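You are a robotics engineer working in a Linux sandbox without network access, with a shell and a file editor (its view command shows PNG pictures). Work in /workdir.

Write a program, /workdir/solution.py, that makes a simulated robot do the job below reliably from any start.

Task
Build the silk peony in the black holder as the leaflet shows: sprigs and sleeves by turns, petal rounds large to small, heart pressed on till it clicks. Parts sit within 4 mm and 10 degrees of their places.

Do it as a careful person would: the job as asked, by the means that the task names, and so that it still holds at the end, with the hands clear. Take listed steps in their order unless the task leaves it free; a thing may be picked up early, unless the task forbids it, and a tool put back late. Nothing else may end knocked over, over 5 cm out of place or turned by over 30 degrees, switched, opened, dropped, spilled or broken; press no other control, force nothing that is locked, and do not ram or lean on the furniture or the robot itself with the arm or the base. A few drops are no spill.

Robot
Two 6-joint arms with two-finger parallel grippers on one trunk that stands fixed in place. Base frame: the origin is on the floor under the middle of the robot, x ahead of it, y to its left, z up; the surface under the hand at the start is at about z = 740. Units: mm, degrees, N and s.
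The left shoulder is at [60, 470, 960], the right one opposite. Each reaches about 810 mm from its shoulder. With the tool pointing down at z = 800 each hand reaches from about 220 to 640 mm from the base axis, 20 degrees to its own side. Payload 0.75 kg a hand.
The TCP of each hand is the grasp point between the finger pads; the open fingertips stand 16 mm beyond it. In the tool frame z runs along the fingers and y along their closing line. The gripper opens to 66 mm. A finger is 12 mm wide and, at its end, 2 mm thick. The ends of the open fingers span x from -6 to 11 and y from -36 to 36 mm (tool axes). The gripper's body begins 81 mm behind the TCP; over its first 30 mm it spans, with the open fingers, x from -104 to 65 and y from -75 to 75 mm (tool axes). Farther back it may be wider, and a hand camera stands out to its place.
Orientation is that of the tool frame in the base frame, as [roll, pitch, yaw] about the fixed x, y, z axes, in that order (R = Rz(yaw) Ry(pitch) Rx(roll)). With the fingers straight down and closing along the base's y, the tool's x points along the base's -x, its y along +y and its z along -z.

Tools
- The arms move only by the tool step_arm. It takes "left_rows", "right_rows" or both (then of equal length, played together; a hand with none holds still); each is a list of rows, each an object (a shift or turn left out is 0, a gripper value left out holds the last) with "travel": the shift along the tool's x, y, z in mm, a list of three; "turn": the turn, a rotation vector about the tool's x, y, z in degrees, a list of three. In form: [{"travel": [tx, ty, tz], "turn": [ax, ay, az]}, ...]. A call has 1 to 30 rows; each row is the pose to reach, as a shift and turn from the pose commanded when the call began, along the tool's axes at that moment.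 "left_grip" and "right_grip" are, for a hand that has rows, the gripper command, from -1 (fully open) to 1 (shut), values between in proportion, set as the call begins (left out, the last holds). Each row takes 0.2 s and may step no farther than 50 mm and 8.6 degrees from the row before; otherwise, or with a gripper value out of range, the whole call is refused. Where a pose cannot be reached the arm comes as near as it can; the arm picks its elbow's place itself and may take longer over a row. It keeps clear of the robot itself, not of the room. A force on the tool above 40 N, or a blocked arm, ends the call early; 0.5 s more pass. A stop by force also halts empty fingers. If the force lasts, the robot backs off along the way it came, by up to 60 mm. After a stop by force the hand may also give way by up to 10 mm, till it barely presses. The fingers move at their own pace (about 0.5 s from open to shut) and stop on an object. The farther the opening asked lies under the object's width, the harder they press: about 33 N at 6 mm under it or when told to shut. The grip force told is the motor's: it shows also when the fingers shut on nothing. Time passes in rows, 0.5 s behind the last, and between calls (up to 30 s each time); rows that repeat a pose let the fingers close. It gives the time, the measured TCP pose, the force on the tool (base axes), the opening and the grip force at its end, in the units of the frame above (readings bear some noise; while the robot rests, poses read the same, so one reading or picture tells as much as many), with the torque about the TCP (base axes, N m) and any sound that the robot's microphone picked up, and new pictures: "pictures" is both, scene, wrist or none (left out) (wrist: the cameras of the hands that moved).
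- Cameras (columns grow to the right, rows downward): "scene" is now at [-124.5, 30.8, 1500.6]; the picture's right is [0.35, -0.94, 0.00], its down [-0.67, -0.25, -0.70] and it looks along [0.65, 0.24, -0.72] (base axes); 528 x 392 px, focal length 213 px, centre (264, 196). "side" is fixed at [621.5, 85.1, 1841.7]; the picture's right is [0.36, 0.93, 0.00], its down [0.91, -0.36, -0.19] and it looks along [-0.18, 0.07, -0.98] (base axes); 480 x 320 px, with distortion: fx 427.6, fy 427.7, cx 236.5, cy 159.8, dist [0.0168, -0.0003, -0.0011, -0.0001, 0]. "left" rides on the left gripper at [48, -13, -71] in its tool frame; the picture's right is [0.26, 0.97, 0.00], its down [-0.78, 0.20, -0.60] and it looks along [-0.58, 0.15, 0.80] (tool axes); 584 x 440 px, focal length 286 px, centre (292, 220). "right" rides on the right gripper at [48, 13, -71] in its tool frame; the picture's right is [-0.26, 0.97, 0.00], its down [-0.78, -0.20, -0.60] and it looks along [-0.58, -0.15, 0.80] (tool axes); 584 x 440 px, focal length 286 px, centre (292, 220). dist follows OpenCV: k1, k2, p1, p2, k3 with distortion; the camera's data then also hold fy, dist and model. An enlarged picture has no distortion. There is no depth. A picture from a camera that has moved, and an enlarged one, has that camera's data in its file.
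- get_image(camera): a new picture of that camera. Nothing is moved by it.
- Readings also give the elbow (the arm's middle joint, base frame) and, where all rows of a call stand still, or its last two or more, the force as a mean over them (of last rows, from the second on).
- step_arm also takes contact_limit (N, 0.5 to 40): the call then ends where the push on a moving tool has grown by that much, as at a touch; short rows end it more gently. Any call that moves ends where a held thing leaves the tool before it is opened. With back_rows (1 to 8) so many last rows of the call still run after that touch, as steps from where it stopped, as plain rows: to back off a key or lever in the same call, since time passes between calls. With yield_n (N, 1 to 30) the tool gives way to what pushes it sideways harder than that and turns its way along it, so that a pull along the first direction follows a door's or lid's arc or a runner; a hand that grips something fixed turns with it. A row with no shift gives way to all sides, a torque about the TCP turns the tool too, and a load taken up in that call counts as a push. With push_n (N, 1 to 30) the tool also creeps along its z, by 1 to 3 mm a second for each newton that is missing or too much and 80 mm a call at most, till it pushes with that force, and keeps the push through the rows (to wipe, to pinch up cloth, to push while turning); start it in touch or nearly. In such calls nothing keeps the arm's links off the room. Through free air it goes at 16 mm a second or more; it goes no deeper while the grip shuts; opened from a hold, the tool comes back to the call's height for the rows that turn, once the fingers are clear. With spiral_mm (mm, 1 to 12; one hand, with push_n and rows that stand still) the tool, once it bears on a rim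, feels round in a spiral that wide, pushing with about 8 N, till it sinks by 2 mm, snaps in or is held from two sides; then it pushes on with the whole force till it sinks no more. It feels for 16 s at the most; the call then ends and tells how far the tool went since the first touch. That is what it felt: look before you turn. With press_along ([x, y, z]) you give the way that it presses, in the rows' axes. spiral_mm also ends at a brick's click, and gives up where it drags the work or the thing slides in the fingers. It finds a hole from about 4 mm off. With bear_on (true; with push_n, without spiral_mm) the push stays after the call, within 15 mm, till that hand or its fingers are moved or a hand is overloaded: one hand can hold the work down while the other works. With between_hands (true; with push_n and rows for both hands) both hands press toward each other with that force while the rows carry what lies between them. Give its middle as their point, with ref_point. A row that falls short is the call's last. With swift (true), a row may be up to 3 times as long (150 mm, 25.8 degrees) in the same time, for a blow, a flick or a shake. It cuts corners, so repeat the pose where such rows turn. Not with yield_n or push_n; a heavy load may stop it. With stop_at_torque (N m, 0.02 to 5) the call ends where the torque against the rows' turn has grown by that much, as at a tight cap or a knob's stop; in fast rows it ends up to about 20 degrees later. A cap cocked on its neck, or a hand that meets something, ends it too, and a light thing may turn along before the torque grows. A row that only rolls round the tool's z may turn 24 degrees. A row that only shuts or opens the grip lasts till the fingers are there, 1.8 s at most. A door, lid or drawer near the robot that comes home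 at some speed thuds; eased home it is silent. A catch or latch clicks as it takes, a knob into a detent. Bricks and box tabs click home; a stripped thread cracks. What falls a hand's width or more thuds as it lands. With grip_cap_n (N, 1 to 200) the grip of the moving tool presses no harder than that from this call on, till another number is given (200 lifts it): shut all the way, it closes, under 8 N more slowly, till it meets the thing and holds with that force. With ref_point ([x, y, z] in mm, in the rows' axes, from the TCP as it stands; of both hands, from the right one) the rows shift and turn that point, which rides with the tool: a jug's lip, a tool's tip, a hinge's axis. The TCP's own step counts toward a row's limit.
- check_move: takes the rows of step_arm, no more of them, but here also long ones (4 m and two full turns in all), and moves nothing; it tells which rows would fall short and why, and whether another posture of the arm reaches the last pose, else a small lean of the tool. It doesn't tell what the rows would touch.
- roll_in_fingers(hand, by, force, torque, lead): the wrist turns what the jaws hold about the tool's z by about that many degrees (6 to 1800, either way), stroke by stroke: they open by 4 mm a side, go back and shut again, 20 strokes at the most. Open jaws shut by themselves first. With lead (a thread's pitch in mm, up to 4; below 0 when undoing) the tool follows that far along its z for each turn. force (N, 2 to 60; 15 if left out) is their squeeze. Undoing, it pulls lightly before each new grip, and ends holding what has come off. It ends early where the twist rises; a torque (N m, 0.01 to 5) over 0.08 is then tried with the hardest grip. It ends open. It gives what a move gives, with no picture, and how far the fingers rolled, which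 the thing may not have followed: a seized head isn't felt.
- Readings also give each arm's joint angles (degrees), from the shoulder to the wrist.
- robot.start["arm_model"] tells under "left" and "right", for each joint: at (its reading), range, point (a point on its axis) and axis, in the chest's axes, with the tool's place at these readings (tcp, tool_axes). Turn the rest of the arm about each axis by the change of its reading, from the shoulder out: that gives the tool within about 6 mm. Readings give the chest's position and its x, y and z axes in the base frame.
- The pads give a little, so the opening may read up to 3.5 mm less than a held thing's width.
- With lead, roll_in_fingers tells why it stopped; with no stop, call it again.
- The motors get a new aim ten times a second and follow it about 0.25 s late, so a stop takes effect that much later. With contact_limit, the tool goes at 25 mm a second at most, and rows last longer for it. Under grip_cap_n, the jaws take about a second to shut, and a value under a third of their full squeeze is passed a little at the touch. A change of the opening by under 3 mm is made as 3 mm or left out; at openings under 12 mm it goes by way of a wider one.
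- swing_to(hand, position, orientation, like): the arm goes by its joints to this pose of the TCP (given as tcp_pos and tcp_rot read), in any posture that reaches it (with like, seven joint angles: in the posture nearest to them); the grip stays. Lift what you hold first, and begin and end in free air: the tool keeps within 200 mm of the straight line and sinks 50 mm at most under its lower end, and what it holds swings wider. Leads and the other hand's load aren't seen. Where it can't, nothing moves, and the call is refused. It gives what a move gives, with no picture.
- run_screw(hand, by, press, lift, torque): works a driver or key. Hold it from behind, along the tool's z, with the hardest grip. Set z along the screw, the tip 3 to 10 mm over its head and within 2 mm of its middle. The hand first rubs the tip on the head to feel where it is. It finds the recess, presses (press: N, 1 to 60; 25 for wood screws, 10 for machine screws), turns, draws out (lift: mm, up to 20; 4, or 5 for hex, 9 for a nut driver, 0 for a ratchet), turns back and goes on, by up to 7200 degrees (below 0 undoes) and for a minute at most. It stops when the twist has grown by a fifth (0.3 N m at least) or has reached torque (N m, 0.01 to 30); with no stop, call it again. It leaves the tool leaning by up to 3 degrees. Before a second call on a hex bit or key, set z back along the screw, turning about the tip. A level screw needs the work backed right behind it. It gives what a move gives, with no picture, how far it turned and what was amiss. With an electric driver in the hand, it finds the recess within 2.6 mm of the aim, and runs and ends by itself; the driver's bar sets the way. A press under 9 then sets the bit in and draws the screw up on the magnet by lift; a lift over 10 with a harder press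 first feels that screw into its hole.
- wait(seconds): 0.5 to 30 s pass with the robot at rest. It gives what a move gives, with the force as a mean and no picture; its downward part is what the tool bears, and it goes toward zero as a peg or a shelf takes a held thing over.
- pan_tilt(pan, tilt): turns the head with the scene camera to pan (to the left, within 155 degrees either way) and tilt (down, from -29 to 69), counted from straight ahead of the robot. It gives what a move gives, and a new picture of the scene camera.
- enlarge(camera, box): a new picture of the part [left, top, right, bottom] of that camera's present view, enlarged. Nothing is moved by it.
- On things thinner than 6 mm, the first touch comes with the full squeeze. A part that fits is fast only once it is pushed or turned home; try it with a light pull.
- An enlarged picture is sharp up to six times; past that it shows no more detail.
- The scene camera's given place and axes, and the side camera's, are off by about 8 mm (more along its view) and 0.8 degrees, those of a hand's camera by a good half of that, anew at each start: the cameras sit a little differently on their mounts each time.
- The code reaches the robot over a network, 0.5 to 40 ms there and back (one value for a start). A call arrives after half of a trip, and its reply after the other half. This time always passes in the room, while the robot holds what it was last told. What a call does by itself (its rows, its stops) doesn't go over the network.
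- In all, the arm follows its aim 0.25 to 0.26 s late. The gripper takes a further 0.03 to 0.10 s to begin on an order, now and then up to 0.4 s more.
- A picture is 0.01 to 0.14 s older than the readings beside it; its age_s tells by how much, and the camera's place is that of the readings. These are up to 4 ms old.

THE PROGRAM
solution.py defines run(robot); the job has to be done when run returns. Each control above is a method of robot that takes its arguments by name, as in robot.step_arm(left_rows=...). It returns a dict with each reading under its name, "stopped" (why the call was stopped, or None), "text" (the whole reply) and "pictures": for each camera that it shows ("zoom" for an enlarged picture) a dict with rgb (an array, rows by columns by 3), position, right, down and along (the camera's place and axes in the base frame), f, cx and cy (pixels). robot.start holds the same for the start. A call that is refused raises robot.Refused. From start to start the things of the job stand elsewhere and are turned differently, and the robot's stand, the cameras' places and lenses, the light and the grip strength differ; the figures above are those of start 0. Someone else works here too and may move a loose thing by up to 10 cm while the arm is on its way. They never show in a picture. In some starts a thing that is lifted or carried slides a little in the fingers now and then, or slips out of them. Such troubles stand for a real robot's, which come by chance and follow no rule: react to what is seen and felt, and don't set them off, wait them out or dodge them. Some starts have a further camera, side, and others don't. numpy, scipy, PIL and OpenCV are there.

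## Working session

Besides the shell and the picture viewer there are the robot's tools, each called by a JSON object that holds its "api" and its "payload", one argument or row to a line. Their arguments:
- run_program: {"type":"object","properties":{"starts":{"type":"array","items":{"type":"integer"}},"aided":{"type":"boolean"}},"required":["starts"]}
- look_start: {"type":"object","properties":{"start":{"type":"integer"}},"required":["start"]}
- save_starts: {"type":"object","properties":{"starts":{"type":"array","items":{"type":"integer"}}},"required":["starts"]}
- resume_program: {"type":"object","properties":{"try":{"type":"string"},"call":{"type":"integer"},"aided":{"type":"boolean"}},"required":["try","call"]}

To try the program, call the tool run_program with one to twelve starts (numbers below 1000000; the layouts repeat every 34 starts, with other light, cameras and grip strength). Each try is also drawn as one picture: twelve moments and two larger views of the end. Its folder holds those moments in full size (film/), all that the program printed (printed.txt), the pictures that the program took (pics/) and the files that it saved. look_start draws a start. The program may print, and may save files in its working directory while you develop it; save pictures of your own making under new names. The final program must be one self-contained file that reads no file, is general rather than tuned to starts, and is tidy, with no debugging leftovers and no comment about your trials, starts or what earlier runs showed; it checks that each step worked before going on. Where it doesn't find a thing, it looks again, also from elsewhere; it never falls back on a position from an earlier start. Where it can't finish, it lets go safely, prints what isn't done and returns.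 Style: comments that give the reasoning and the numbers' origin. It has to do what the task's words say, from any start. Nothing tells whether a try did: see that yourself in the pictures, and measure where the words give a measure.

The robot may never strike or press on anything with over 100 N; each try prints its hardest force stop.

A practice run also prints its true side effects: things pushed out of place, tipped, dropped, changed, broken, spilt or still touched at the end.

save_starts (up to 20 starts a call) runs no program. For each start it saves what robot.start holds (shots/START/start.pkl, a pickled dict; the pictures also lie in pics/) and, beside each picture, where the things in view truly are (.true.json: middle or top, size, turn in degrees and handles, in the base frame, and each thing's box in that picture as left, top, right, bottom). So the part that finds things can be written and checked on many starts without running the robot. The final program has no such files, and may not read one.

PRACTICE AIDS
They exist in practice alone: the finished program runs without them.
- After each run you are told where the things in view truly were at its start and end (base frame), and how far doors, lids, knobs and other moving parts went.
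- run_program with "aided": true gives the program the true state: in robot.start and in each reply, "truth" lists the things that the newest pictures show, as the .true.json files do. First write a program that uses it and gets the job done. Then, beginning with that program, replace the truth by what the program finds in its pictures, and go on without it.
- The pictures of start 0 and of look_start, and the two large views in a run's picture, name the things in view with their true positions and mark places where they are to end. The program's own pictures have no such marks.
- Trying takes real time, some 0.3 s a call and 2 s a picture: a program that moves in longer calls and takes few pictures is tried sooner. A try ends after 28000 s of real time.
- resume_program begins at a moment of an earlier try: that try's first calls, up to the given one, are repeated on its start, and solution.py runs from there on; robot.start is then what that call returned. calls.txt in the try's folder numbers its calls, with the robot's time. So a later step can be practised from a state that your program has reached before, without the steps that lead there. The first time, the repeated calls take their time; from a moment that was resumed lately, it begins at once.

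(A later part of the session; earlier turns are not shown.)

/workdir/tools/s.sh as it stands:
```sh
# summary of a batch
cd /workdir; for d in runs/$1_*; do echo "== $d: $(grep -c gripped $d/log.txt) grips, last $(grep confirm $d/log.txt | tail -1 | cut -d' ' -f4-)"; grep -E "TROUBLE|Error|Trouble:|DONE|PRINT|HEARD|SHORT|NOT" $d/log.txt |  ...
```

{"api": "run_program", "payload": {
  "starts": [90,70,99,77,68,96,89,100]
}}

```text
start 90: the program ran to its end; ended at 1912 s after 1409 calls; force stops 0; side effects: none; picture: runs/050_start90/film.png
truly, at the start (base frame, mm): stem holder middle [501.0, 142.0, 760.0], turned -81.0 degrees; flower stem middle [358.0, 202.0, 757.0], turned 180.0 degrees; leaf sprig middle [450.0, -138.0, 746.0], turned -89.0 degrees; stem sleeve middle [411.0, -58.0, 751.0], turned 152.0 degrees; leaf sprig middle [514.0, -154.0, 746.0], turned -85.0 degrees; stem sleeve middle [404.0, -107.0, 751.0], turned 179.0 degrees; leaf sprig middle [605.0, -195.0, 746.0], turned 55.0 degrees; stem sleeve middle [405.0, -248.0, 751.0], turned -49.0 degrees; calyx middle [453.0, -321.0, 746.0], turned 95.0 degrees; petal round middle [751.0, 465.0, 747.0], turned 52.0 degrees; petal round middle [497.0, 308.0, 751.0], turned -73.0 degrees; petal round middle [385.0, 462.0, 754.0], turned 131.0 degrees; petal round middle [663.0, 191.0, 754.0], turned 11.0 degrees; petal round middle [631.0, 9.0, 753.0], turned 117.0 degrees; petal round middle [444.0, 26.0, 752.0], turned -35.0 degrees; petal round middle [533.0, -1.0, 750.0], turned 142.0 degrees
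truly, at the end (base frame, mm): stem holder middle [501.0, 142.0, 760.0], turned -81.0 degrees; flower stem middle [501.0, 143.0, 868.0], turned -76.0 degrees; leaf sprig middle [501.0, 142.0, 818.0], turned -37.0 degrees; stem sleeve middle [501.0, 143.0, 832.0], turned 169.0 degrees; leaf sprig middle [501.0, 143.0, 849.0], turned -164.0 degrees; stem sleeve middle [500.0, 143.0, 863.0], turned -155.0 degrees; leaf sprig middle [501.0, 143.0, 879.0], turned 98.0 degrees; stem sleeve middle [501.0, 142.0, 893.0], turned -14.0 degrees; calyx middle [501.0, 142.0, 910.0], turned 139.0 degrees; petal round middle [501.0, 143.0, 923.0], turned 20.0 degrees; petal round middle [501.0, 142.0, 935.0], turned -89.0 degrees; petal round middle [501.0, 142.0, 945.0], turned 123.0 degrees; petal round middle [501.0, 142.0, 953.0], turned 36.0 degrees; petal round middle [501.0, 143.0, 959.0], turned 75.0 degrees; petal round middle [501.0, 142.0, 965.0], turned -73.0 degrees; petal round middle [501.0, 142.0, 971.0], turned 131.0 degrees

start 70: the program ran to its end; ended at 1731 s after 1258 calls; force stops 0; side effects: none; picture: runs/050_start70/film.png
truly, at the start (base frame, mm): stem holder middle [520.0, 38.0, 760.0], turned 12.0 degrees; flower stem middle [299.0, 177.0, 757.0], turned -175.0 degrees; leaf sprig middle [395.0, -233.0, 746.0], turned -104.0 degrees; stem sleeve middle [289.0, -112.0, 759.0], turned 36.0 degrees; leaf sprig middle [464.0, -257.0, 746.0], turned -94.0 degrees; stem sleeve middle [330.0, -140.0, 745.0], turned 90.0 degrees; leaf sprig middle [530.0, -244.0, 746.0], turned -94.0 degrees; stem sleeve middle [322.0, -356.0, 751.0], turned 168.0 degrees; calyx middle [601.0, -247.0, 746.0], turned 167.0 degrees;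 petal round middle [637.0, 402.0, 747.0], turned -135.0 degrees; petal round middle [414.0, 229.0, 751.0], turned -62.0 degrees; petal round middle [399.0, 401.0, 754.0], turned 23.0 degrees; petal round middle [554.0, 214.0, 754.0], turned -7.0 degrees; petal round middle [571.0, -114.0, 753.0], turned 10.0 degrees; petal round middle [403.0, 17.0, 752.0], turned -49.0 degrees; petal round middle [450.0, -78.0, 750.0], turned 127.0 degrees
truly, at the end (base frame, mm): stem holder middle [520.0, 38.0, 760.0], turned 12.0 degrees; flower stem middle [520.0, 38.0, 868.0], turned -84.0 degrees; leaf sprig middle [520.0, 38.0, 818.0], turned -47.0 degrees; stem sleeve middle [520.0, 39.0, 832.0], turned 74.0 degrees; leaf sprig middle [520.0, 38.0, 849.0], turned 15.0 degrees; stem sleeve middle [520.0, 38.0, 893.0], turned -51.0 degrees; leaf sprig middle [520.0, 38.0, 879.0], turned -106.0 degrees; stem sleeve middle [520.0, 39.0, 863.0], turned -71.0 degrees; calyx middle [520.0, 38.0, 910.0], turned -114.0 degrees; petal round middle [520.0, 38.0, 923.0], turned -171.0 degrees; petal round middle [520.0, 38.0, 935.0], turned -59.0 degrees; petal round middle [520.0, 38.0, 945.0], turned 22.0 degrees; petal round middle [520.0, 38.0, 953.0], turned -17.0 degrees; petal round middle [520.0, 38.0, 959.0], turned 75.0 degrees; petal round middle [520.0, 38.0, 965.0], turned -52.0 degrees; petal round middle [520.0, 38.0, 971.0], turned -145.0 degrees

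start 99: the program ran to its end; ended at 578 s after 302 calls; force stops 0; side effects: peony stem on the floor; picture: runs/050_start99/film.png
truly, at the start (base frame, mm): stem holder middle [527.0, -9.0, 760.0], turned -177.0 degrees; flower stem middle [308.0, 52.0, 757.0], turned 180.0 degrees; leaf sprig middle [400.0, -384.0, 746.0], turned -93.0 degrees; stem sleeve middle [426.0, -136.0, 751.0], turned 28.0 degrees; leaf sprig middle [471.0, -333.0, 746.0], turned -86.0 degrees; stem sleeve middle [390.0, -185.0, 751.0], turned -13.0 degrees; leaf sprig middle [538.0, -371.0, 746.0], turned -94.0 degrees; stem sleeve middle [272.0, -476.0, 751.0], turned 77.0 degrees; calyx middle [658.0, -311.0, 746.0], turned -99.0 degrees; petal round middle [622.0, 317.0, 747.0], turned -150.0 degrees; petal round middle [422.0, 173.0, 751.0], turned -84.0 degrees; petal round middle [376.0, 307.0, 754.0], turned 79.0 degrees; petal round middle [557.0, 149.0, 754.0], turned -18.0 degrees; petal round middle [574.0, -180.0, 753.0], turned 3.0 degrees; petal round middle [424.0, -5.0, 752.0], turned 179.0 degrees; petal round middle [491.0, -118.0, 750.0], turned 93.0 degrees
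truly, at the end (base frame, mm): stem holder middle [527.0, -9.0, 760.0], turned -177.0 degrees; flower stem middle [701.0, 597.0, 4.0], turned -85.0 degrees; leaf sprig middle [400.0, -384.0, 746.0], turned -93.0 degrees; stem sleeve middle [426.0, -136.0, 751.0], turned 28.0 degrees; leaf sprig middle [471.0, -333.0, 746.0], turned -86.0 degrees; stem sleeve middle [390.0, -185.0, 751.0], turned -13.0 degrees; leaf sprig middle [538.0, -371.0, 746.0], turned -94.0 degrees; stem sleeve middle [272.0, -476.0, 751.0], turned 77.0 degrees; calyx middle [658.0, -311.0, 746.0], turned -99.0 degrees; petal round middle [622.0, 317.0, 747.0], turned -150.0 degrees; petal round middle [422.0, 173.0, 751.0], turned -84.0 degrees; petal round middle [376.0, 307.0, 754.0], turned 79.0 degrees; petal round middle [557.0, 149.0, 754.0], turned -18.0 degrees; petal round middle [574.0, -180.0, 753.0], turned 3.0 degrees; petal round middle [424.0, -5.0, 752.0], turned 179.0 degrees; petal round middle [491.0, -118.0, 750.0], turned 93.0 degrees

start 77: the program ran to its end; ended at 1216 s after 955 calls; force stops 0; side effects: none; picture: runs/050_start77/film.png
truly, at the start (base frame, mm): stem holder middle [550.0, 174.0, 760.0], turned 42.0 degrees; flower stem middle [343.0, 249.0, 757.0], turned 174.0 degrees; leaf sprig middle [445.0, -167.0, 746.0], turned 94.0 degrees; stem sleeve middle [337.0, 78.0, 745.0], turned -132.0 degrees; leaf sprig middle [509.0, -131.0, 746.0], turned -92.0 degrees; stem sleeve middle [322.0, -77.0, 751.0], turned -125.0 degrees; leaf sprig middle [624.0, -148.0, 746.0], turned 76.0 degrees; stem sleeve middle [375.0, -167.0, 759.0], turned -139.0 degrees; calyx middle [570.0, -83.0, 746.0], turned 94.0 degrees; petal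 round middle [776.0, 532.0, 747.0], turned 151.0 degrees; petal round middle [468.0, 388.0, 751.0], turned -78.0 degrees; petal round middle [497.0, 546.0, 754.0], turned -43.0 degrees; petal round middle [617.0, 358.0, 754.0], turned 44.0 degrees; petal round middle [627.0, 40.0, 753.0], turned 10.0 degrees; petal round middle [450.0, 49.0, 752.0], turned 64.0 degrees; petal round middle [534.0, 0.0, 750.0], turned -96.0 degrees
truly, at the end (base frame, mm): stem holder middle [550.0, 174.0, 760.0], turned 42.0 degrees; flower stem middle [550.0, 173.0, 868.0], turned -70.0 degrees; leaf sprig middle [550.0, 173.0, 849.0], turned -176.0 degrees; stem sleeve middle [551.0, 174.0, 832.0], turned 142.0 degrees; leaf sprig middle [551.0, 173.0, 818.0], turned -56.0 degrees; stem sleeve middle [550.0, 174.0, 863.0], turned -96.0 degrees; leaf sprig middle [551.0, 174.0, 879.0], turned 67.0 degrees; stem sleeve middle [551.0, 173.0, 893.0], turned -102.0 degrees; calyx middle [551.0, 173.0, 910.0], turned 134.0 degrees; petal round middle [787.0, 560.0, 747.0], turned -155.0 degrees; petal round middle [468.0, 388.0, 751.0], turned -78.0 degrees; petal round middle [497.0, 546.0, 754.0], turned -43.0 degrees; petal round middle [617.0, 358.0, 754.0], turned 44.0 degrees; petal round middle [432.0, 166.0, 753.0], turned 16.0 degrees; petal round middle [448.0, 50.0, 752.0], turned 62.0 degrees; petal round middle [534.0, 0.0, 750.0], turned -96.0 degrees

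start 68: the program ran to its end; ended at 1778 s after 1324 calls; force stops 0; side effects: none; picture: runs/050_start68/film.png
truly, at the start (base frame, mm): stem holder middle [483.0, 181.0, 760.0], turned -54.0 degrees; flower stem middle [296.0, 288.0, 757.0], turned -175.0 degrees; leaf sprig middle [379.0, -153.0, 746.0], turned -90.0 degrees; stem sleeve middle [358.0, 137.0, 751.0], turned -123.0 degrees; leaf sprig middle [462.0, -119.0, 746.0], turned 79.0 degrees; stem sleeve middle [288.0, -22.0, 759.0], turned 35.0 degrees; leaf sprig middle [588.0, -137.0, 746.0], turned -90.0 degrees; stem sleeve middle [303.0, -277.0, 751.0], turned 98.0 degrees; calyx middle [399.0, -27.0, 746.0], turned -97.0 degrees; petal round middle [682.0, 514.0, 747.0], turned -161.0 degrees; petal round middle [407.0, 345.0, 751.0], turned -70.0 degrees; petal round middle [369.0, 507.0, 754.0], turned 34.0 degrees; petal round middle [569.0, 335.0, 754.0], turned -10.0 degrees; petal round middle [563.0, 24.0, 753.0], turned 1.0 degrees; petal round middle [378.0, 41.0, 752.0], turned -158.0 degrees; petal round middle [595.0, 139.0, 750.0], turned 92.0 degrees
truly, at the end (base frame, mm): stem holder middle [483.0, 181.0, 760.0], turned -54.0 degrees; flower stem middle [483.0, 181.0, 868.0], turned -71.0 degrees; leaf sprig middle [483.0, 182.0, 818.0], turned -76.0 degrees; stem sleeve middle [483.0, 181.0, 832.0], turned -106.0 degrees; leaf sprig middle [483.0, 182.0, 849.0], turned 168.0 degrees; stem sleeve middle [483.0, 181.0, 863.0], turned 67.0 degrees; leaf sprig middle [483.0, 181.0, 879.0], turned -130.0 degrees; stem sleeve middle [483.0, 181.0, 893.0], turned 112.0 degrees; calyx middle [483.0, 181.0, 910.0], turned -73.0 degrees; petal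 round middle [482.0, 181.0, 923.0], turned 167.0 degrees; petal round middle [483.0, 181.0, 935.0], turned -99.0 degrees; petal round middle [483.0, 181.0, 945.0], turned 28.0 degrees; petal round middle [483.0, 181.0, 953.0], turned -26.0 degrees; petal round middle [483.0, 181.0, 959.0], turned -62.0 degrees; petal round middle [483.0, 181.0, 965.0], turned -138.0 degrees; petal round middle [483.0, 181.0, 971.0], turned 161.0 degrees

start 96: the program ran to its end; ended at 1414 s after 942 calls; force stops 1, the hardest at 40 N; side effects: peony calyx on the floor; picture: runs/050_start96/film.png
truly, at the start (base frame, mm): stem holder middle [595.0, 99.0, 760.0], turned -66.0 degrees; flower stem middle [358.0, 202.0, 757.0], turned 180.0 degrees; leaf sprig middle [412.0, -223.0, 746.0], turned 90.0 degrees; stem sleeve middle [440.0, 79.0, 751.0], turned 93.0 degrees; leaf sprig middle [473.0, -219.0, 746.0], turned 94.0 degrees; stem sleeve middle [327.0, -55.0, 751.0], turned 111.0 degrees; leaf sprig middle [636.0, -153.0, 746.0], turned -50.0 degrees; stem sleeve middle [330.0, -357.0, 751.0], turned 110.0 degrees; calyx middle [476.0, -206.0, 753.0], turned -37.0 degrees; petal round middle [752.0, 436.0, 747.0], turned 136.0 degrees; petal round middle [482.0, 285.0, 751.0], turned 132.0 degrees; petal round middle [476.0, 447.0, 754.0], turned 133.0 degrees; petal round middle [622.0, 271.0, 754.0], turned 100.0 degrees; petal round middle [627.0, -33.0, 753.0], turned 15.0 degrees; petal round middle [437.0, -62.0, 752.0], turned 61.0 degrees; petal round middle [527.0, -46.0, 750.0], turned -63.0 degrees
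truly, at the end (base frame, mm): stem holder middle [595.0, 99.0, 760.0], turned -66.0 degrees; flower stem middle [595.0, 99.0, 868.0], turned -74.0 degrees; leaf sprig middle [595.0, 99.0, 818.0], turned 137.0 degrees; stem sleeve middle [595.0, 98.0, 832.0], turned 118.0 degrees; leaf sprig middle [595.0, 98.0, 849.0], turned 2.0 degrees; stem sleeve middle [595.0, 98.0, 863.0], turned 157.0 degrees; leaf sprig middle [595.0, 99.0, 880.0], turned -96.0 degrees; stem sleeve middle [595.0, 99.0, 894.0], turned -145.0 degrees; calyx middle [-164.0, 1048.0, 6.0], turned -53.0 degrees; petal round middle [752.0, 436.0, 747.0], turned 136.0 degrees; petal round middle [482.0, 285.0, 751.0], turned 132.0 degrees; petal round middle [476.0, 447.0, 754.0], turned 133.0 degrees; petal round middle [622.0, 271.0, 754.0], turned 100.0 degrees; petal round middle [627.0, -33.0, 753.0], turned 15.0 degrees; petal round middle [437.0, -62.0, 752.0], turned 61.0 degrees; petal round middle [527.0, -46.0, 750.0], turned -63.0 degrees

start 89: the program ran to its end; ended at 1674 s after 1183 calls; force stops 0; side effects: peony round6 on the floor; picture: runs/050_start89/film.png
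truly, at the start (base frame, mm): stem holder middle [490.0, 197.0, 760.0], turned -102.0 degrees; flower stem middle [342.0, 255.0, 757.0], turned 176.0 degrees; leaf sprig middle [432.0, -104.0, 746.0], turned -86.0 degrees; stem sleeve middle [398.0, 112.0, 751.0], turned -144.0 degrees; leaf sprig middle [495.0, -130.0, 746.0], turned -91.0 degrees; stem sleeve middle [402.0, -53.0, 745.0], turned -105.0 degrees; leaf sprig middle [598.0, -111.0, 746.0], turned 124.0 degrees; stem sleeve middle [441.0, -275.0, 751.0], turned -160.0 degrees; calyx middle [548.0, -301.0, 746.0], turned -45.0 degrees; petal round middle [620.0, 468.0, 747.0], turned -94.0 degrees; petal round middle [463.0, 345.0, 751.0], turned -65.0 degrees; petal round middle [412.0, 493.0, 754.0], turned 174.0 degrees; petal round middle [607.0, 332.0, 754.0], turned 148.0 degrees; petal round middle [624.0, 9.0, 753.0], turned -2.0 degrees; petal round middle [436.0, 24.0, 752.0], turned -91.0 degrees; petal round middle [529.0, 64.0, 750.0], turned 150.0 degrees
truly, at the end (base frame, mm): stem holder middle [490.0, 197.0, 760.0], turned -102.0 degrees; flower stem middle [490.0, 197.0, 868.0], turned -72.0 degrees; leaf sprig middle [490.0, 197.0, 818.0], turned -57.0 degrees; stem sleeve middle [490.0, 197.0, 832.0], turned -129.0 degrees; leaf sprig middle [490.0, 196.0, 849.0], turned 19.0 degrees; stem sleeve middle [490.0, 197.0, 863.0], turned 96.0 degrees; leaf sprig middle [490.0, 197.0, 879.0], turned -109.0 degrees; stem sleeve middle [490.0, 197.0, 893.0], turned -148.0 degrees; calyx middle [491.0, 197.0, 910.0], turned 3.0 degrees; petal round middle [490.0, 198.0, 923.0], turned -126.0 degrees; petal round middle [491.0, 197.0, 935.0], turned -83.0 degrees; petal round middle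 [490.0, 197.0, 945.0], turned 167.0 degrees; petal round middle [490.0, 197.0, 953.0], turned 145.0 degrees; petal round middle [491.0, 197.0, 959.0], turned 102.0 degrees; petal round middle [490.0, 197.0, 965.0], turned -74.0 degrees; petal round middle [197.0, 388.0, 10.0], turned 140.0 degrees

start 100: the program ran to its end; ended at 1455 s after 1045 calls; force stops 0; side effects: none; picture: runs/050_start100/film.png
truly, at the start (base frame, mm): stem holder middle [487.0, -9.0, 760.0], turned 89.0 degrees; flower stem middle [306.0, 170.0, 757.0], turned -177.0 degrees; leaf sprig middle [377.0, -283.0, 746.0], turned -101.0 degrees; leaf sprig middle [455.0, -273.0, 746.0], turned -78.0 degrees; stem sleeve middle [315.0, -179.0, 759.0], turned 176.0 degrees; leaf sprig middle [576.0, -244.0, 746.0], turned 73.0 degrees; stem sleeve middle [314.0, -300.0, 759.0], turned -90.0 degrees; calyx middle [405.0, 84.0, 746.0], turned 11.0 degrees; petal round middle [499.0, 369.0, 747.0], turned -93.0 degrees; petal round middle [414.0, 178.0, 751.0], turned -1.0 degrees; petal round middle [369.0, 367.0, 754.0], turned -178.0 degrees; petal round middle [576.0, 117.0, 754.0], turned -19.0 degrees; petal round middle [593.0, -11.0, 753.0], turned 2.0 degrees; petal round middle [394.0, -124.0, 752.0], turned 171.0 degrees; petal round middle [469.0, -141.0, 750.0], turned -6.0 degrees; stamen ring middle [478.0, -248.0, 748.0], turned -35.0 degrees
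truly, at the end (base frame, mm): stem holder middle [487.0, -9.0, 760.0], turned 89.0 degrees; flower stem middle [487.0, -9.0, 868.0], turned -86.0 degrees; leaf sprig middle [487.0, -10.0, 818.0], turned -50.0 degrees; leaf sprig middle [487.0, -10.0, 849.0], turned 11.0 degrees; stem sleeve middle [487.0, -9.0, 863.0], turned -130.0 degrees; leaf sprig middle [487.0, -9.0, 879.0], turned 74.0 degrees; stem sleeve middle [487.0, -10.0, 893.0], turned -21.0 degrees; calyx middle [487.0, -10.0, 910.0], turned 9.0 degrees; petal round middle [486.0, -9.0, 923.0], turned -100.0 degrees; petal round middle [487.0, -10.0, 935.0], turned 19.0 degrees; petal round middle [487.0, -9.0, 945.0], turned -178.0 degrees; petal round middle [487.0, -10.0, 953.0], turned -23.0 degrees; petal round middle [333.0, 44.0, 753.0], turned -12.0 degrees; petal round middle [394.0, -124.0, 752.0], turned 171.0 degrees; petal round middle [469.0, -141.0, 750.0], turned -6.0 degrees; stamen ring middle [478.0, -248.0, 748.0], turned -35.0 degrees
```

```bash
cd /workdir && sh tools/s.sh 050 9 190
```

```text
== runs/050_start100: 29 grips, last ('round', 84) 13.5
85 142s TROUBLE the 70 mm petal round was not gripped
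254 373s HEARD ['heard: thud']
915 1328s TROUBLE the 70 mm petal round is not where it was
944 1359s TROUBLE the 70 mm petal round was not gripped
974 1388s TROUBLE the 70 mm petal round was not gripped
1004 1418s TROUBLE the 70 mm petal round was not gripped
1031 1445s TROUBLE the 70 mm petal round was not gripped
1045 1454s PRINT Not finished: the 70 mm petal round was not gripped. Still to go on: 70 mm petal round, 56 mm petal round, 42 mm petal round, stamen, heart
== runs/050_start68: 27 grips, last ('heart', 0) 20.0
115 183s TROUBLE the two views of the stem disagree
594 838s TROUBLE the sleeve did not go in
701 969s TROUBLE the calyx did not go in
993 1352s TROUBLE the 70 mm petal round was not gripped
1310 1762s HEARD ['heard: snap']
1324 1778s PRINT The peony is built, and its heart has clicked home.
== runs/050_start70: 28 grips, last ('heart', 0) 19.0
193 278s HEARD ['heard: thud']
523 737s TROUBLE the heart was not gripped
1102 1544s TROUBLE the stamen is not where it was
1238 1711s HEARD ['heard: snap']
1258 1731s PRINT The peony is built, and its heart has clicked home.
== runs/050_start77: 14 grips, last ('calyx', 0) 19.0
341 429s TROUBLE the sprig is not where it was
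474 603s TROUBLE the sleeve did not go in
900 1194s TROUBLE the 122 mm petal round cannot be reached
911 1196s TROUBLE the 122 mm petal round cannot be reached
922 1200s TROUBLE the 122 mm petal round cannot be reached
933 1205s TROUBLE the 122 mm petal round cannot be reached
944 1210s TROUBLE the 122 mm petal round cannot be reached
955 1215s PRINT Not finished: the 122 mm petal round cannot be reached. Still to go on: 122 mm petal round, 112 mm petal round, 98 mm petal round, 84 mm petal round, 70 mm petal round, 56 mm
== runs/050_start89: 24 grips, last ('round', 56) 15.0
917 1312s TROUBLE the two views of the 84 mm petal round disagree
1082 1551s TROUBLE the underside of the 42 mm petal round is not in sight
1096 1566s HEARD ['heard: thud, thud, thud, thud']
1097 1569s HEARD ['heard: thud']
1106 1588s TROUBLE the 42 mm petal round cannot be reached
1128 1615s TROUBLE the 42 mm petal round cannot be reached
1150 1643s TROUBLE the 42 mm petal round cannot be reached
1172 1672s TROUBLE the 42 mm petal round cannot be reached
1183 1674s PRINT Not finished: the 42 mm petal round cannot be reached. Still to go on: 42 mm petal round, stamen, heart
== runs/050_start90: 26 grips, last ('heart', 0) 19.0
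559 814s TROUBLE the sleeve is not where it was
577 836s TROUBLE the sleeve is not where it was
1107 1590s TROUBLE the underside of the stamen is not in sight
1241 1738s TROUBLE the heart did not click
1334 1822s TROUBLE the heart did not click
1396 1896s HEARD ['heard: snap']
1409 1912s PRINT The peony is built, and its heart has clicked home.
== runs/050_start96: 15 grips, last ('sleeve', 0) 13.0
205 302s TROUBLE the underside of the sprig is not in sight
376 528s TROUBLE the sprig was not gripped
417 576s HEARD ['heard: thud, thud, thud, thud']
727 1040s TROUBLE the calyx is not in sight
778 1133s TROUBLE the calyx is not in sight
829 1226s TROUBLE the calyx is not in sight
880 1320s TROUBLE the calyx is not in sight
931 1412s TROUBLE the calyx is not in sight
942 1413s PRINT Not finished: the calyx is not in sight. Still to go on: calyx, 122 mm petal round, 112 mm petal round, 98 mm petal round, 84 mm petal round, 70 mm petal round, 56 mm petal r
== runs/050_start99: 2 grips, last 
82 137s TROUBLE the stem was not gripped
95 157s HEARD ['heard: thud']
136 251s TROUBLE the stem is not in sight
188 357s TROUBLE the stem is not in sight
240 466s TROUBLE the stem is not in sight
292 576s TROUBLE the stem is not in sight
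302 578s PRINT Not finished: the stem is not in sight. Still to go on: stem, sprig, sleeve, sprig, sleeve, sprig, sleeve, calyx, 122 mm petal round, 112 mm petal round, 98 mm petal round, 84
```

```bash
cd /workdir; ls; wc -l src/*.py; ls runs | tail -20; nproc
```

```text
__pycache__
dev
pics
runs
shots
solution.py
src
start0
states
tools
view
  112 src/10_base.py
  207 src/20_arm.py
  264 src/30_survey.py
  118 src/35_close.py
   79 src/40_calibrate.py
  166 src/50_room.py
  340 src/70_job.py
  344 src/80_flower.py
   26 src/dev_head.py
 1656 total
042_start11
042_start2
042_start22
042_start31
042_start5
043_start11
044_start11
045_start11
046_start11
047_start11
048_start11
049_start11
050_start100
050_start68
050_start70
050_start77
050_start89
050_start90
050_start96
050_start99
2
```

```bash
cd /workdir; cat src/80_flower.py
```

```text
# ---------------------------------------------------------------- the flower

HOVER = 50      # this far above the tip, a camera level with the tip sees into a hub from 14 degrees below


class Florist(Bench):
    """The left hand threads, since the holder stands on its side; the right hand's camera guides it."""

    def __init__(self, robot):
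        super().__init__(robot)
        self.ring = None                # top of the holder's bore
        self.leaves = None              # direction of the last sprig's leaves

    def mouth(self):
        """Where the next part has to go in."""
        return self.tip if self.done else self.ring

    def rims(self):
        """Height of the highest thing on the wire."""
        return max([top for _, _, top in self.flower()[1:]], default=SEATS[0])

    def depth(self, part, grasp):
        """How far the part is led in; it slides the rest."""
        if part.kind == "stem":         # the fingers stay 28 mm over the holder
            return 24
        if grasp.width > 15:            # fingers outside the part would wedge in the cup below as they open: 8 mm over its rim
            return TIP - self.rims() + (PAD - grasp.foot) @ grasp.up - 8
        return min(TIP - SEATS[self.done - 1] - 4, 85)      # the wire stays 10 mm off the gripper's body

    def threading_yaw(self, part, grasp, bend, staggered):
        """A yaw at which the left hand can lead the part in, its elbow and wrist bent by that much at least."""
        out = azimuth_of(self.left.outward(self.tip))
        yaws = out + np.array(sorted(range(-180, 180, 15), key=abs))
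        if part.kind == "sprig" and staggered and self.leaves is not None:      # the leaflet turns each sprig by 60 degrees
            yaws = grasp.yaw + self.leaves + 60 - part.yaw + np.array([0, 180])
        for yaw in yaws:
            axes = grasp.upright(yaw)
            ends = [self.left.solve(self.mouth() + height * UP - axes @ grasp.foot, axes) for height in (HOVER + 10, 0, -self.depth(part, grasp))]
            if all(joints is not None and min(joints[2] + 6, joints[4] + 10) > bend and abs(joints[[3, 5]]).max() < 190 - bend for joints in ends):
                return yaw
        return None

    def threading_grasp(self, part, staggered=False):
        """The best way for the left hand to take the part where it stands and thread it; None if there is none."""
        grasps = list(itertools.islice(self.grasps(self.left, part, self.heights(part)), 150))
        for bend, grasp in itertools.product((42, 31), grasps):
            if self.threading_yaw(part, grasp, bend, staggered) is not None:
                return grasp
        return None

    def at_turn(self, part):
        """The scene as it will be when the last part of this kind is wanted."""
        turns, later = {step: done for done, step in enumerate(STEPS)}, copy.copy(self)
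        later.done = turns[part.kind, part.width]
        later.parts = [other for other in self.parts if turns.get((other.kind, other.width), later.done) >= later.done]
        return later

    def set_aside(self, part, arms):
        """Move a part out of the shared patch: to the right, or to where the left hand will get it at its turn."""
        later = self.at_turn(part)
        return self.relocate(part, lambda moved: reach("left", moved.top) > SPAN > reach("right", moved.top) + 100
                             or later.threading_grasp(moved), arms, False)

    def neighbours(self, part, within):
        """The small parts that are no farther from this one's edge, nearest first."""
        gaps = {other: min(norm((other.top - middle)[:2]) - radius for middle, radius, _ in part.discs())
                for other in self.parts if other is not part and other.kind in ("sleeve", "calyx", "stamen", "heart")}
        return sorted((other for other in gaps if gaps[other] < within), key=gaps.get)

    def unblock(self, part):
        """One move that helps a part which cannot be fetched at its turn. False if there is none.

        Parts only ever go from the right to the shared patch and on to the left, so this comes to an end."""
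        if not any(next(self.grasps(arm, part, self.heights(part)), None) for arm in self.arms):
            return part.kind == "round" and self.draw_near(part) or any(self.set_aside(other, self.arms) for other in self.neighbours(part, 70))
        if self.set_aside(part, [self.left]):
            return True
        later = self.at_turn(part)
        crowd = sorted((other for other in later.parts if shared(other.top) and other.kind != "holder"), key=lambda other: other.top[0] + other.top[1] / 2)
        if next(later.grasps(self.right, part, later.heights(part)), None) and any(self.set_aside(other, [self.left]) for other in crowd):
            return True
        return not self.threading_grasp(part) and self.relocate(part, self.threading_grasp)

    def prepare(self):
        """Move what the growing flower would put out of reach, while the table's middle is still open."""
        def blocked(part):
            later = self.at_turn(part)
            return not (later.threading_grasp(part) or later.relocation(part, later.threading_grasp))

        for _ in range(20):
            parts = sorted((part for part in self.parts if part.kind not in ("holder", "stem")), key=lambda part: reach("left", part.top))
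            if not any(blocked(part) and not log("blocked", part) and self.unblock(part) for part in parts):
                break

    def fetch(self, kind, width):
        """Get such a part into the left hand, clearing it and bringing it within reach as needed."""
        if not self.find(kind, width):
            self.search(kind, width)
        for _ in range(8):
            parts = sorted(self.find(kind, width), key=lambda part: reach("left", part.top))
            if not any(map(self.advance, parts)) and not any(map(self.unblock, parts)):
                break
            if self.held:
                return
        raise Trouble(f"the {Part(kind, UP, width=width)} " + ("cannot be reached" if parts else "is not in sight"))

    def advance(self, part):
        """One move toward having the part in the left hand. False if there is none."""
        if part.kind == "sprig" and any(self.set_aside(other, self.arms) for other in self.neighbours(part, 9)):
            return True                 # it may have stood on a leaf
        for staggered in (True, False) if part.kind == "sprig" else (False,):
            if grasp := self.threading_grasp(part, staggered):
                self.take(self.left, part, grasp)
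                return True
            if self.relocate(part, lambda moved: self.threading_grasp(moved, staggered)):
                return True
        return False

    def watch_poses(self):
        """Two postures of the right arm, up to 80 degrees apart, whose camera has the mouth and the part in clear view."""
        arm, room_at, mouth, found = self.right, self.room_for(self.right), self.mouth(), {}
        # It looks down into the bore, and among the anthers; else up into the hub, as far as the rims leave the tip in sight.
        rise = {"stem": 180, "stamen": 100, "heart": 100}.get(self.held[1].kind, -20 if self.rims() < TIP - 20 else 0)
        needed = cylinder(mouth, 14, mouth[2] - 10, mouth[2] + HOVER + 8)
        for azimuth in range(10, 130, 5):
            for distance, tilt, swing in itertools.product((205, 230, 260, 300), (78, 66), (0, -12, 12, -22, 22)):
                axes = lean(azimuth + swing, tilt - np.degrees(np.arctan2(max(rise, 0), distance)))
                eye = mouth + rise * UP - distance * heading(azimuth)
                joints = arm.solve(eye - axes @ arm.camera_on_hand(arm.errors)[0], axes)
                if joints is not None and joints[4] > 20 and arm.sees(joints, needed) and room_at(joints)[0] > 30:
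                    found[azimuth] = joints, distance
                    break
        pairs = [(a, b) for a, b in itertools.combinations(found, 2) if b - a >= 35]
        if not pairs:
            raise Trouble("the right hand finds no place to watch from")
        random = np.random.default_rng(self.setbacks)
        pair = min(pairs, key=lambda pair: abs(pair[1] - pair[0] - 80) + sum(found[a][1] for a in pair) / 4 + 30 * self.setbacks * random.uniform())
        log("watch", [(a, found[a][1]) for a in pair])
        return sorted((found[a][0] for a in pair), key=lambda joints: norm(joints - arm.joints()))

    def sight(self):
        """Where the left hand has to bring its grasp's foot, for the part to meet the mouth.

        Both are in the same pictures, so the watching camera's own errors cancel."""
        _, part, grasp = self.held
        arm, mouth, views, feet, mouths, ends = self.right, self.mouth(), [], [], [], []
        arm.set_opening(66)
        for joints in self.watch_poses():
            self.travel(arm, joints)
            arm.approach(np.zeros(3), *true_chain(arm.side, joints, arm.errors)[:2])        # a rising arm ends up to 35 mm low
            views.append(view := arm.look(mouth + HOVER / 2 * UP, 105))
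            feet.append(foot := self.left.point(grasp.foot))        # the waiting arm creeps by a millimetre or two
            mouths.append(find_end(view, arm.white, "wire", mouth, 12) if self.done else
                          match_hole(view, arm.white, Part("holder", mouth), 15, mouth))
            ends.append(find_end(view, arm.white, part.kind, foot, 15) if part.kind in ENDS else
                        match_hole(view, arm.white, part, 26, foot))
            dump("foot", foot, mouth, str(part))
        if any(pixel is None for pixel in mouths):
            raise Trouble(f"the place for the {part} is not in sight")
        if any(pixel is None for pixel in ends):
            raise Trouble(f"the underside of the {part} is not in sight")
        seen, seen_miss = triangulate(views, mouths)
        for view, pixel, foot in zip(views, mouths, feet):
            view.place = seen - view.ray(pixel) * norm(seen - view.place) - foot
        offset, miss = triangulate(views, ends)
        log("sight", part, "mouth", seen - mouth, round(seen_miss, 2), "end", offset, round(miss, 2))
        if miss > 1 or seen_miss > 3:
            raise Trouble(f"the two views of the {part} disagree")
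        self.tip = at_height(seen, TIP)
        if part.kind == "stem":
            self.ring = at_height(seen, mouth[2])
        return seen - offset

    def sink(self, offset, aim, by, axes=None):
        """Lower the left hand's command by so much and steer its point offset over aim. Gives what that then lacks to aim."""
        self.left.approach(offset, at_height(aim, self.left.point(offset)[2] - max(by, 0)), axes, pace=4)
        return aim - self.left.point(offset)

    def line_up(self, offset, aim, axes, tolerance):
        """Come down to just above aim, and straight over it."""
        lack = aim - self.left.point(offset)
        for height in (34, 22, 14, 9, 6, 4):
            lack = self.sink(offset, aim, -lack[2] - height, axes if height > 10 else None)
        for count in range(14):
            if norm(lack[:2]) < tolerance and lack[2] > -3:
                break
            lack = self.sink(offset, aim, min(-lack[2] - 1.5, 0.8))
        log("above", count, lack)
        return lack

    def enter(self, foot, aim, axes):
        """Bring the foot 4 mm past aim. False if it came to rest there instead."""
        # The 2.2 mm tip finds the 5 mm hole from 1.4 mm off, as the stem finds the bore; most of that is kept for errors of sight.
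        lack = self.line_up(foot, aim, axes, 0.45)
        for _ in range(int((12 - lack[2]) / 2.5) + 1):      # the joints' friction alone may hold the hand back by 7 mm
            lack = self.sink(foot, aim, 2.5)
            log("enter", lack, self.left.value("wrist_force"))
            if lack[2] > 4:
                return True
        return False

    def thread(self):
        """Lead the held stem into the holder, or the held part onto the wire, and let go."""
        arm, part, grasp = self.held
        yaws = (self.threading_yaw(part, grasp, bend, staggered) for staggered in (True, False) for bend in (40, 29, 22))
        yaw = next((yaw for yaw in yaws if yaw is not None), None)
        if yaw is None:
            raise Trouble(f"the {part} cannot be held over its place")
        axes = grasp.upright(yaw)
        self.travel(arm, arm.solve(self.mouth() + (HOVER + 10) * UP - axes @ grasp.foot, axes))
        for height in (HOVER + 3, HOVER):
            arm.approach(grasp.foot, self.mouth() + height * UP, axes)
        aim, self.link.clicked = self.sight(), False
        if not self.enter(grasp.foot, aim, axes) and not self.link.clicked:
            arm.leave(HOVER * UP)
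            raise Trouble(f"the {part} did not go in")
        depth, slope = self.depth(part, grasp), (self.ring - self.tip) / (TIP - self.ring[2]) * [1, 1, 0]     # the stem may lean
        lack = aim - arm.point(grasp.foot)
        for _ in range(int(depth / 12) + 2):
            if lack[2] < depth - 3:
                lack = self.sink(grasp.foot, aim + slope * lack[2], min(depth - lack[2] - 1, 12))
        log("led", depth, aim - arm.point(grasp.foot))
        if part.kind == "sprig":
            self.leaves = part.yaw + yaw - grasp.yaw
        if part.kind == "heart":
            self.press(grasp.foot, aim)
        self.done += 1
        self.let_go(30 * UP - 70 * heading(yaw) if part.kind == "stem" else (TIP + 40 - arm.point(PAD)[2]) * UP)

    def confirm(self):
        """The scene camera must show a hub where the last part belongs, not the bare wire; else that step is undone."""
        self.park_both()
        done, view = self.done, self.scene_view(at_height(self.tip, SEATS[self.done - 1]), 140)
        dump("portrait", Rec.n, self.scene, self.white, self.tip, self.ring, SEATS[self.done - 1])
        blue = Colours(view.rgb, self.white).blue
        while self.done:
            top = self.ring + (self.tip - self.ring) * (SEATS[self.done - 1] - self.ring[2]) / (TIP - self.ring[2])
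            line = top + np.arange(-12, 12, 0.5)[:, None] * unit(np.cross(top - view.place, UP))
            width = 0.5 * (ndimage.map_coordinates(blue, view.pixel(line).T[::-1], order=1) < -0.12).sum()
            log("confirm", STEPS[self.done - 1], width)
            if width > 8:               # hubs are green or gold and 11 mm wide or more, the wire is 4; all round them has more blue
                break
            self.done -= 1
        if self.done < done:
            raise Trouble(f"the {STEPS[self.done][0]} is not in its place")

    def petals_shown(self):
        """The share of the watching camera's picture of the tip that the petals fill."""
        return Colours(self.right.look(self.tip, 105).rgb, self.right.white)["pink"].mean()

    def press(self, foot, aim):
        """Push the heart home, harder and harder, till it clicks. It catches only if it is straight, so the fingers keep hold."""
        arm = self.left
        for _ in range(36):             # a newton a step; push fits take up to 25 N, and the robot stops at 40
            if self.link.clicked or norm(arm.value("wrist_force")) > 37:
                break
            lack = self.sink(foot, aim, 2.5)
            log("press", lack, arm.value("wrist_force"), round(arm.command[0][2] - arm.read()[0][2]))
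        # Ease off with the stem upright. If nothing was heard, a light pull tells: a heart that is fast lifts the flower.
        before, goal = self.petals_shown(), aim + self.ring - self.tip
        goal[2] = arm.point(foot)[2] + (1 if self.link.clicked else 7)
        for _ in range(36):
            if arm.point(foot)[2] < goal[2]:
                lack = arm.approach(foot, at_height(goal, arm.point(foot)[2] + 3))
        log("eased", lack, goal - arm.point(foot), self.petals_shown() - before)
        if not self.link.clicked and self.petals_shown() < before + 0.03:       # 7 mm make about 0.06
            raise Trouble("the heart did not click")

    def set_down(self):
        """Put what a hand holds, if anything, on the nearest free place."""
        if self.held:
            place = self.free_place(*self.held, lambda moved: True, True)
            if place is None:
                raise Trouble(f"there is no place to put the {self.held[1]} down")
            self.put(*place)

    def recover(self):
        """Get the hands clear and see anew how things stand."""
        for arm in self.arms:
            if not (self.holds() and arm is self.held[0]):
                arm.load = arm.load[:0]
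                if arm.opening() < 15:
                    arm.set_opening(22)
            if arm.point(PAD)[2] < TABLE + 60:
                arm.leave(75 * UP)
            elif self.done and norm((arm.point(PAD) - self.tip)[:2]) < 40 and arm.point(PAD)[2] < TIP + 40:
                arm.leave((TIP + 55 - arm.point(PAD)[2]) * UP)      # up along the wire
            arm.settle()
        if not self.holds():
            self.held = None
        if self.done:
            self.confirm()
        if self.room:
            self.survey(self.scene_views())
        if self.held and (self.held[0] is self.right or self.setbacks % 2 == 0):        # a new grip may do better
            self.set_down()

    def step(self):
        if not self.done:
            if not self.find("holder"):
                raise Trouble("the holder is not in sight")
            self.ring = self.find("holder")[0].top
            self.tip = at_height(self.ring, TIP)
        if not self.held:
            if not self.done:
                self.prepare()
            self.fetch(*STEPS[self.done])
        self.thread()
        self.confirm()

    def attempt(self, action):
        """Up to five tries, each after a new look at things."""
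        for self.setbacks in range(5):
            try:
                if self.setbacks:
                    self.recover()
                return action()
            except (Trouble, self.robot.Refused) as trouble:
                log("TROUBLE", trouble)
                last = trouble
        raise Trouble(last)

    def give_up(self):
        """Put down what is held and take the hands away, as far as that still works."""
        for action in (self.recover, self.set_down, self.park_both):
            try:
                action()
            except (Trouble, self.robot.Refused) as trouble:
                print(f"While letting go: {trouble}.")


def run(robot):
    florist = Florist(robot)
    try:
        florist.attempt(florist.calibrate)
        for _ in range(2 * len(STEPS)):     # a step that is found undone is done again, but not for ever
            florist.attempt(florist.step)
            if florist.done == len(STEPS):
                print("The peony is built, and its heart has clicked home.")
                return
        raise Trouble("parts keep coming off")
    except Trouble as trouble:
        florist.give_up()
        print(f"Not finished: {trouble}. Still to go on:", ", ".join(str(Part(kind, UP, width=width)) for kind, width in STEPS[florist.done:]))
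```

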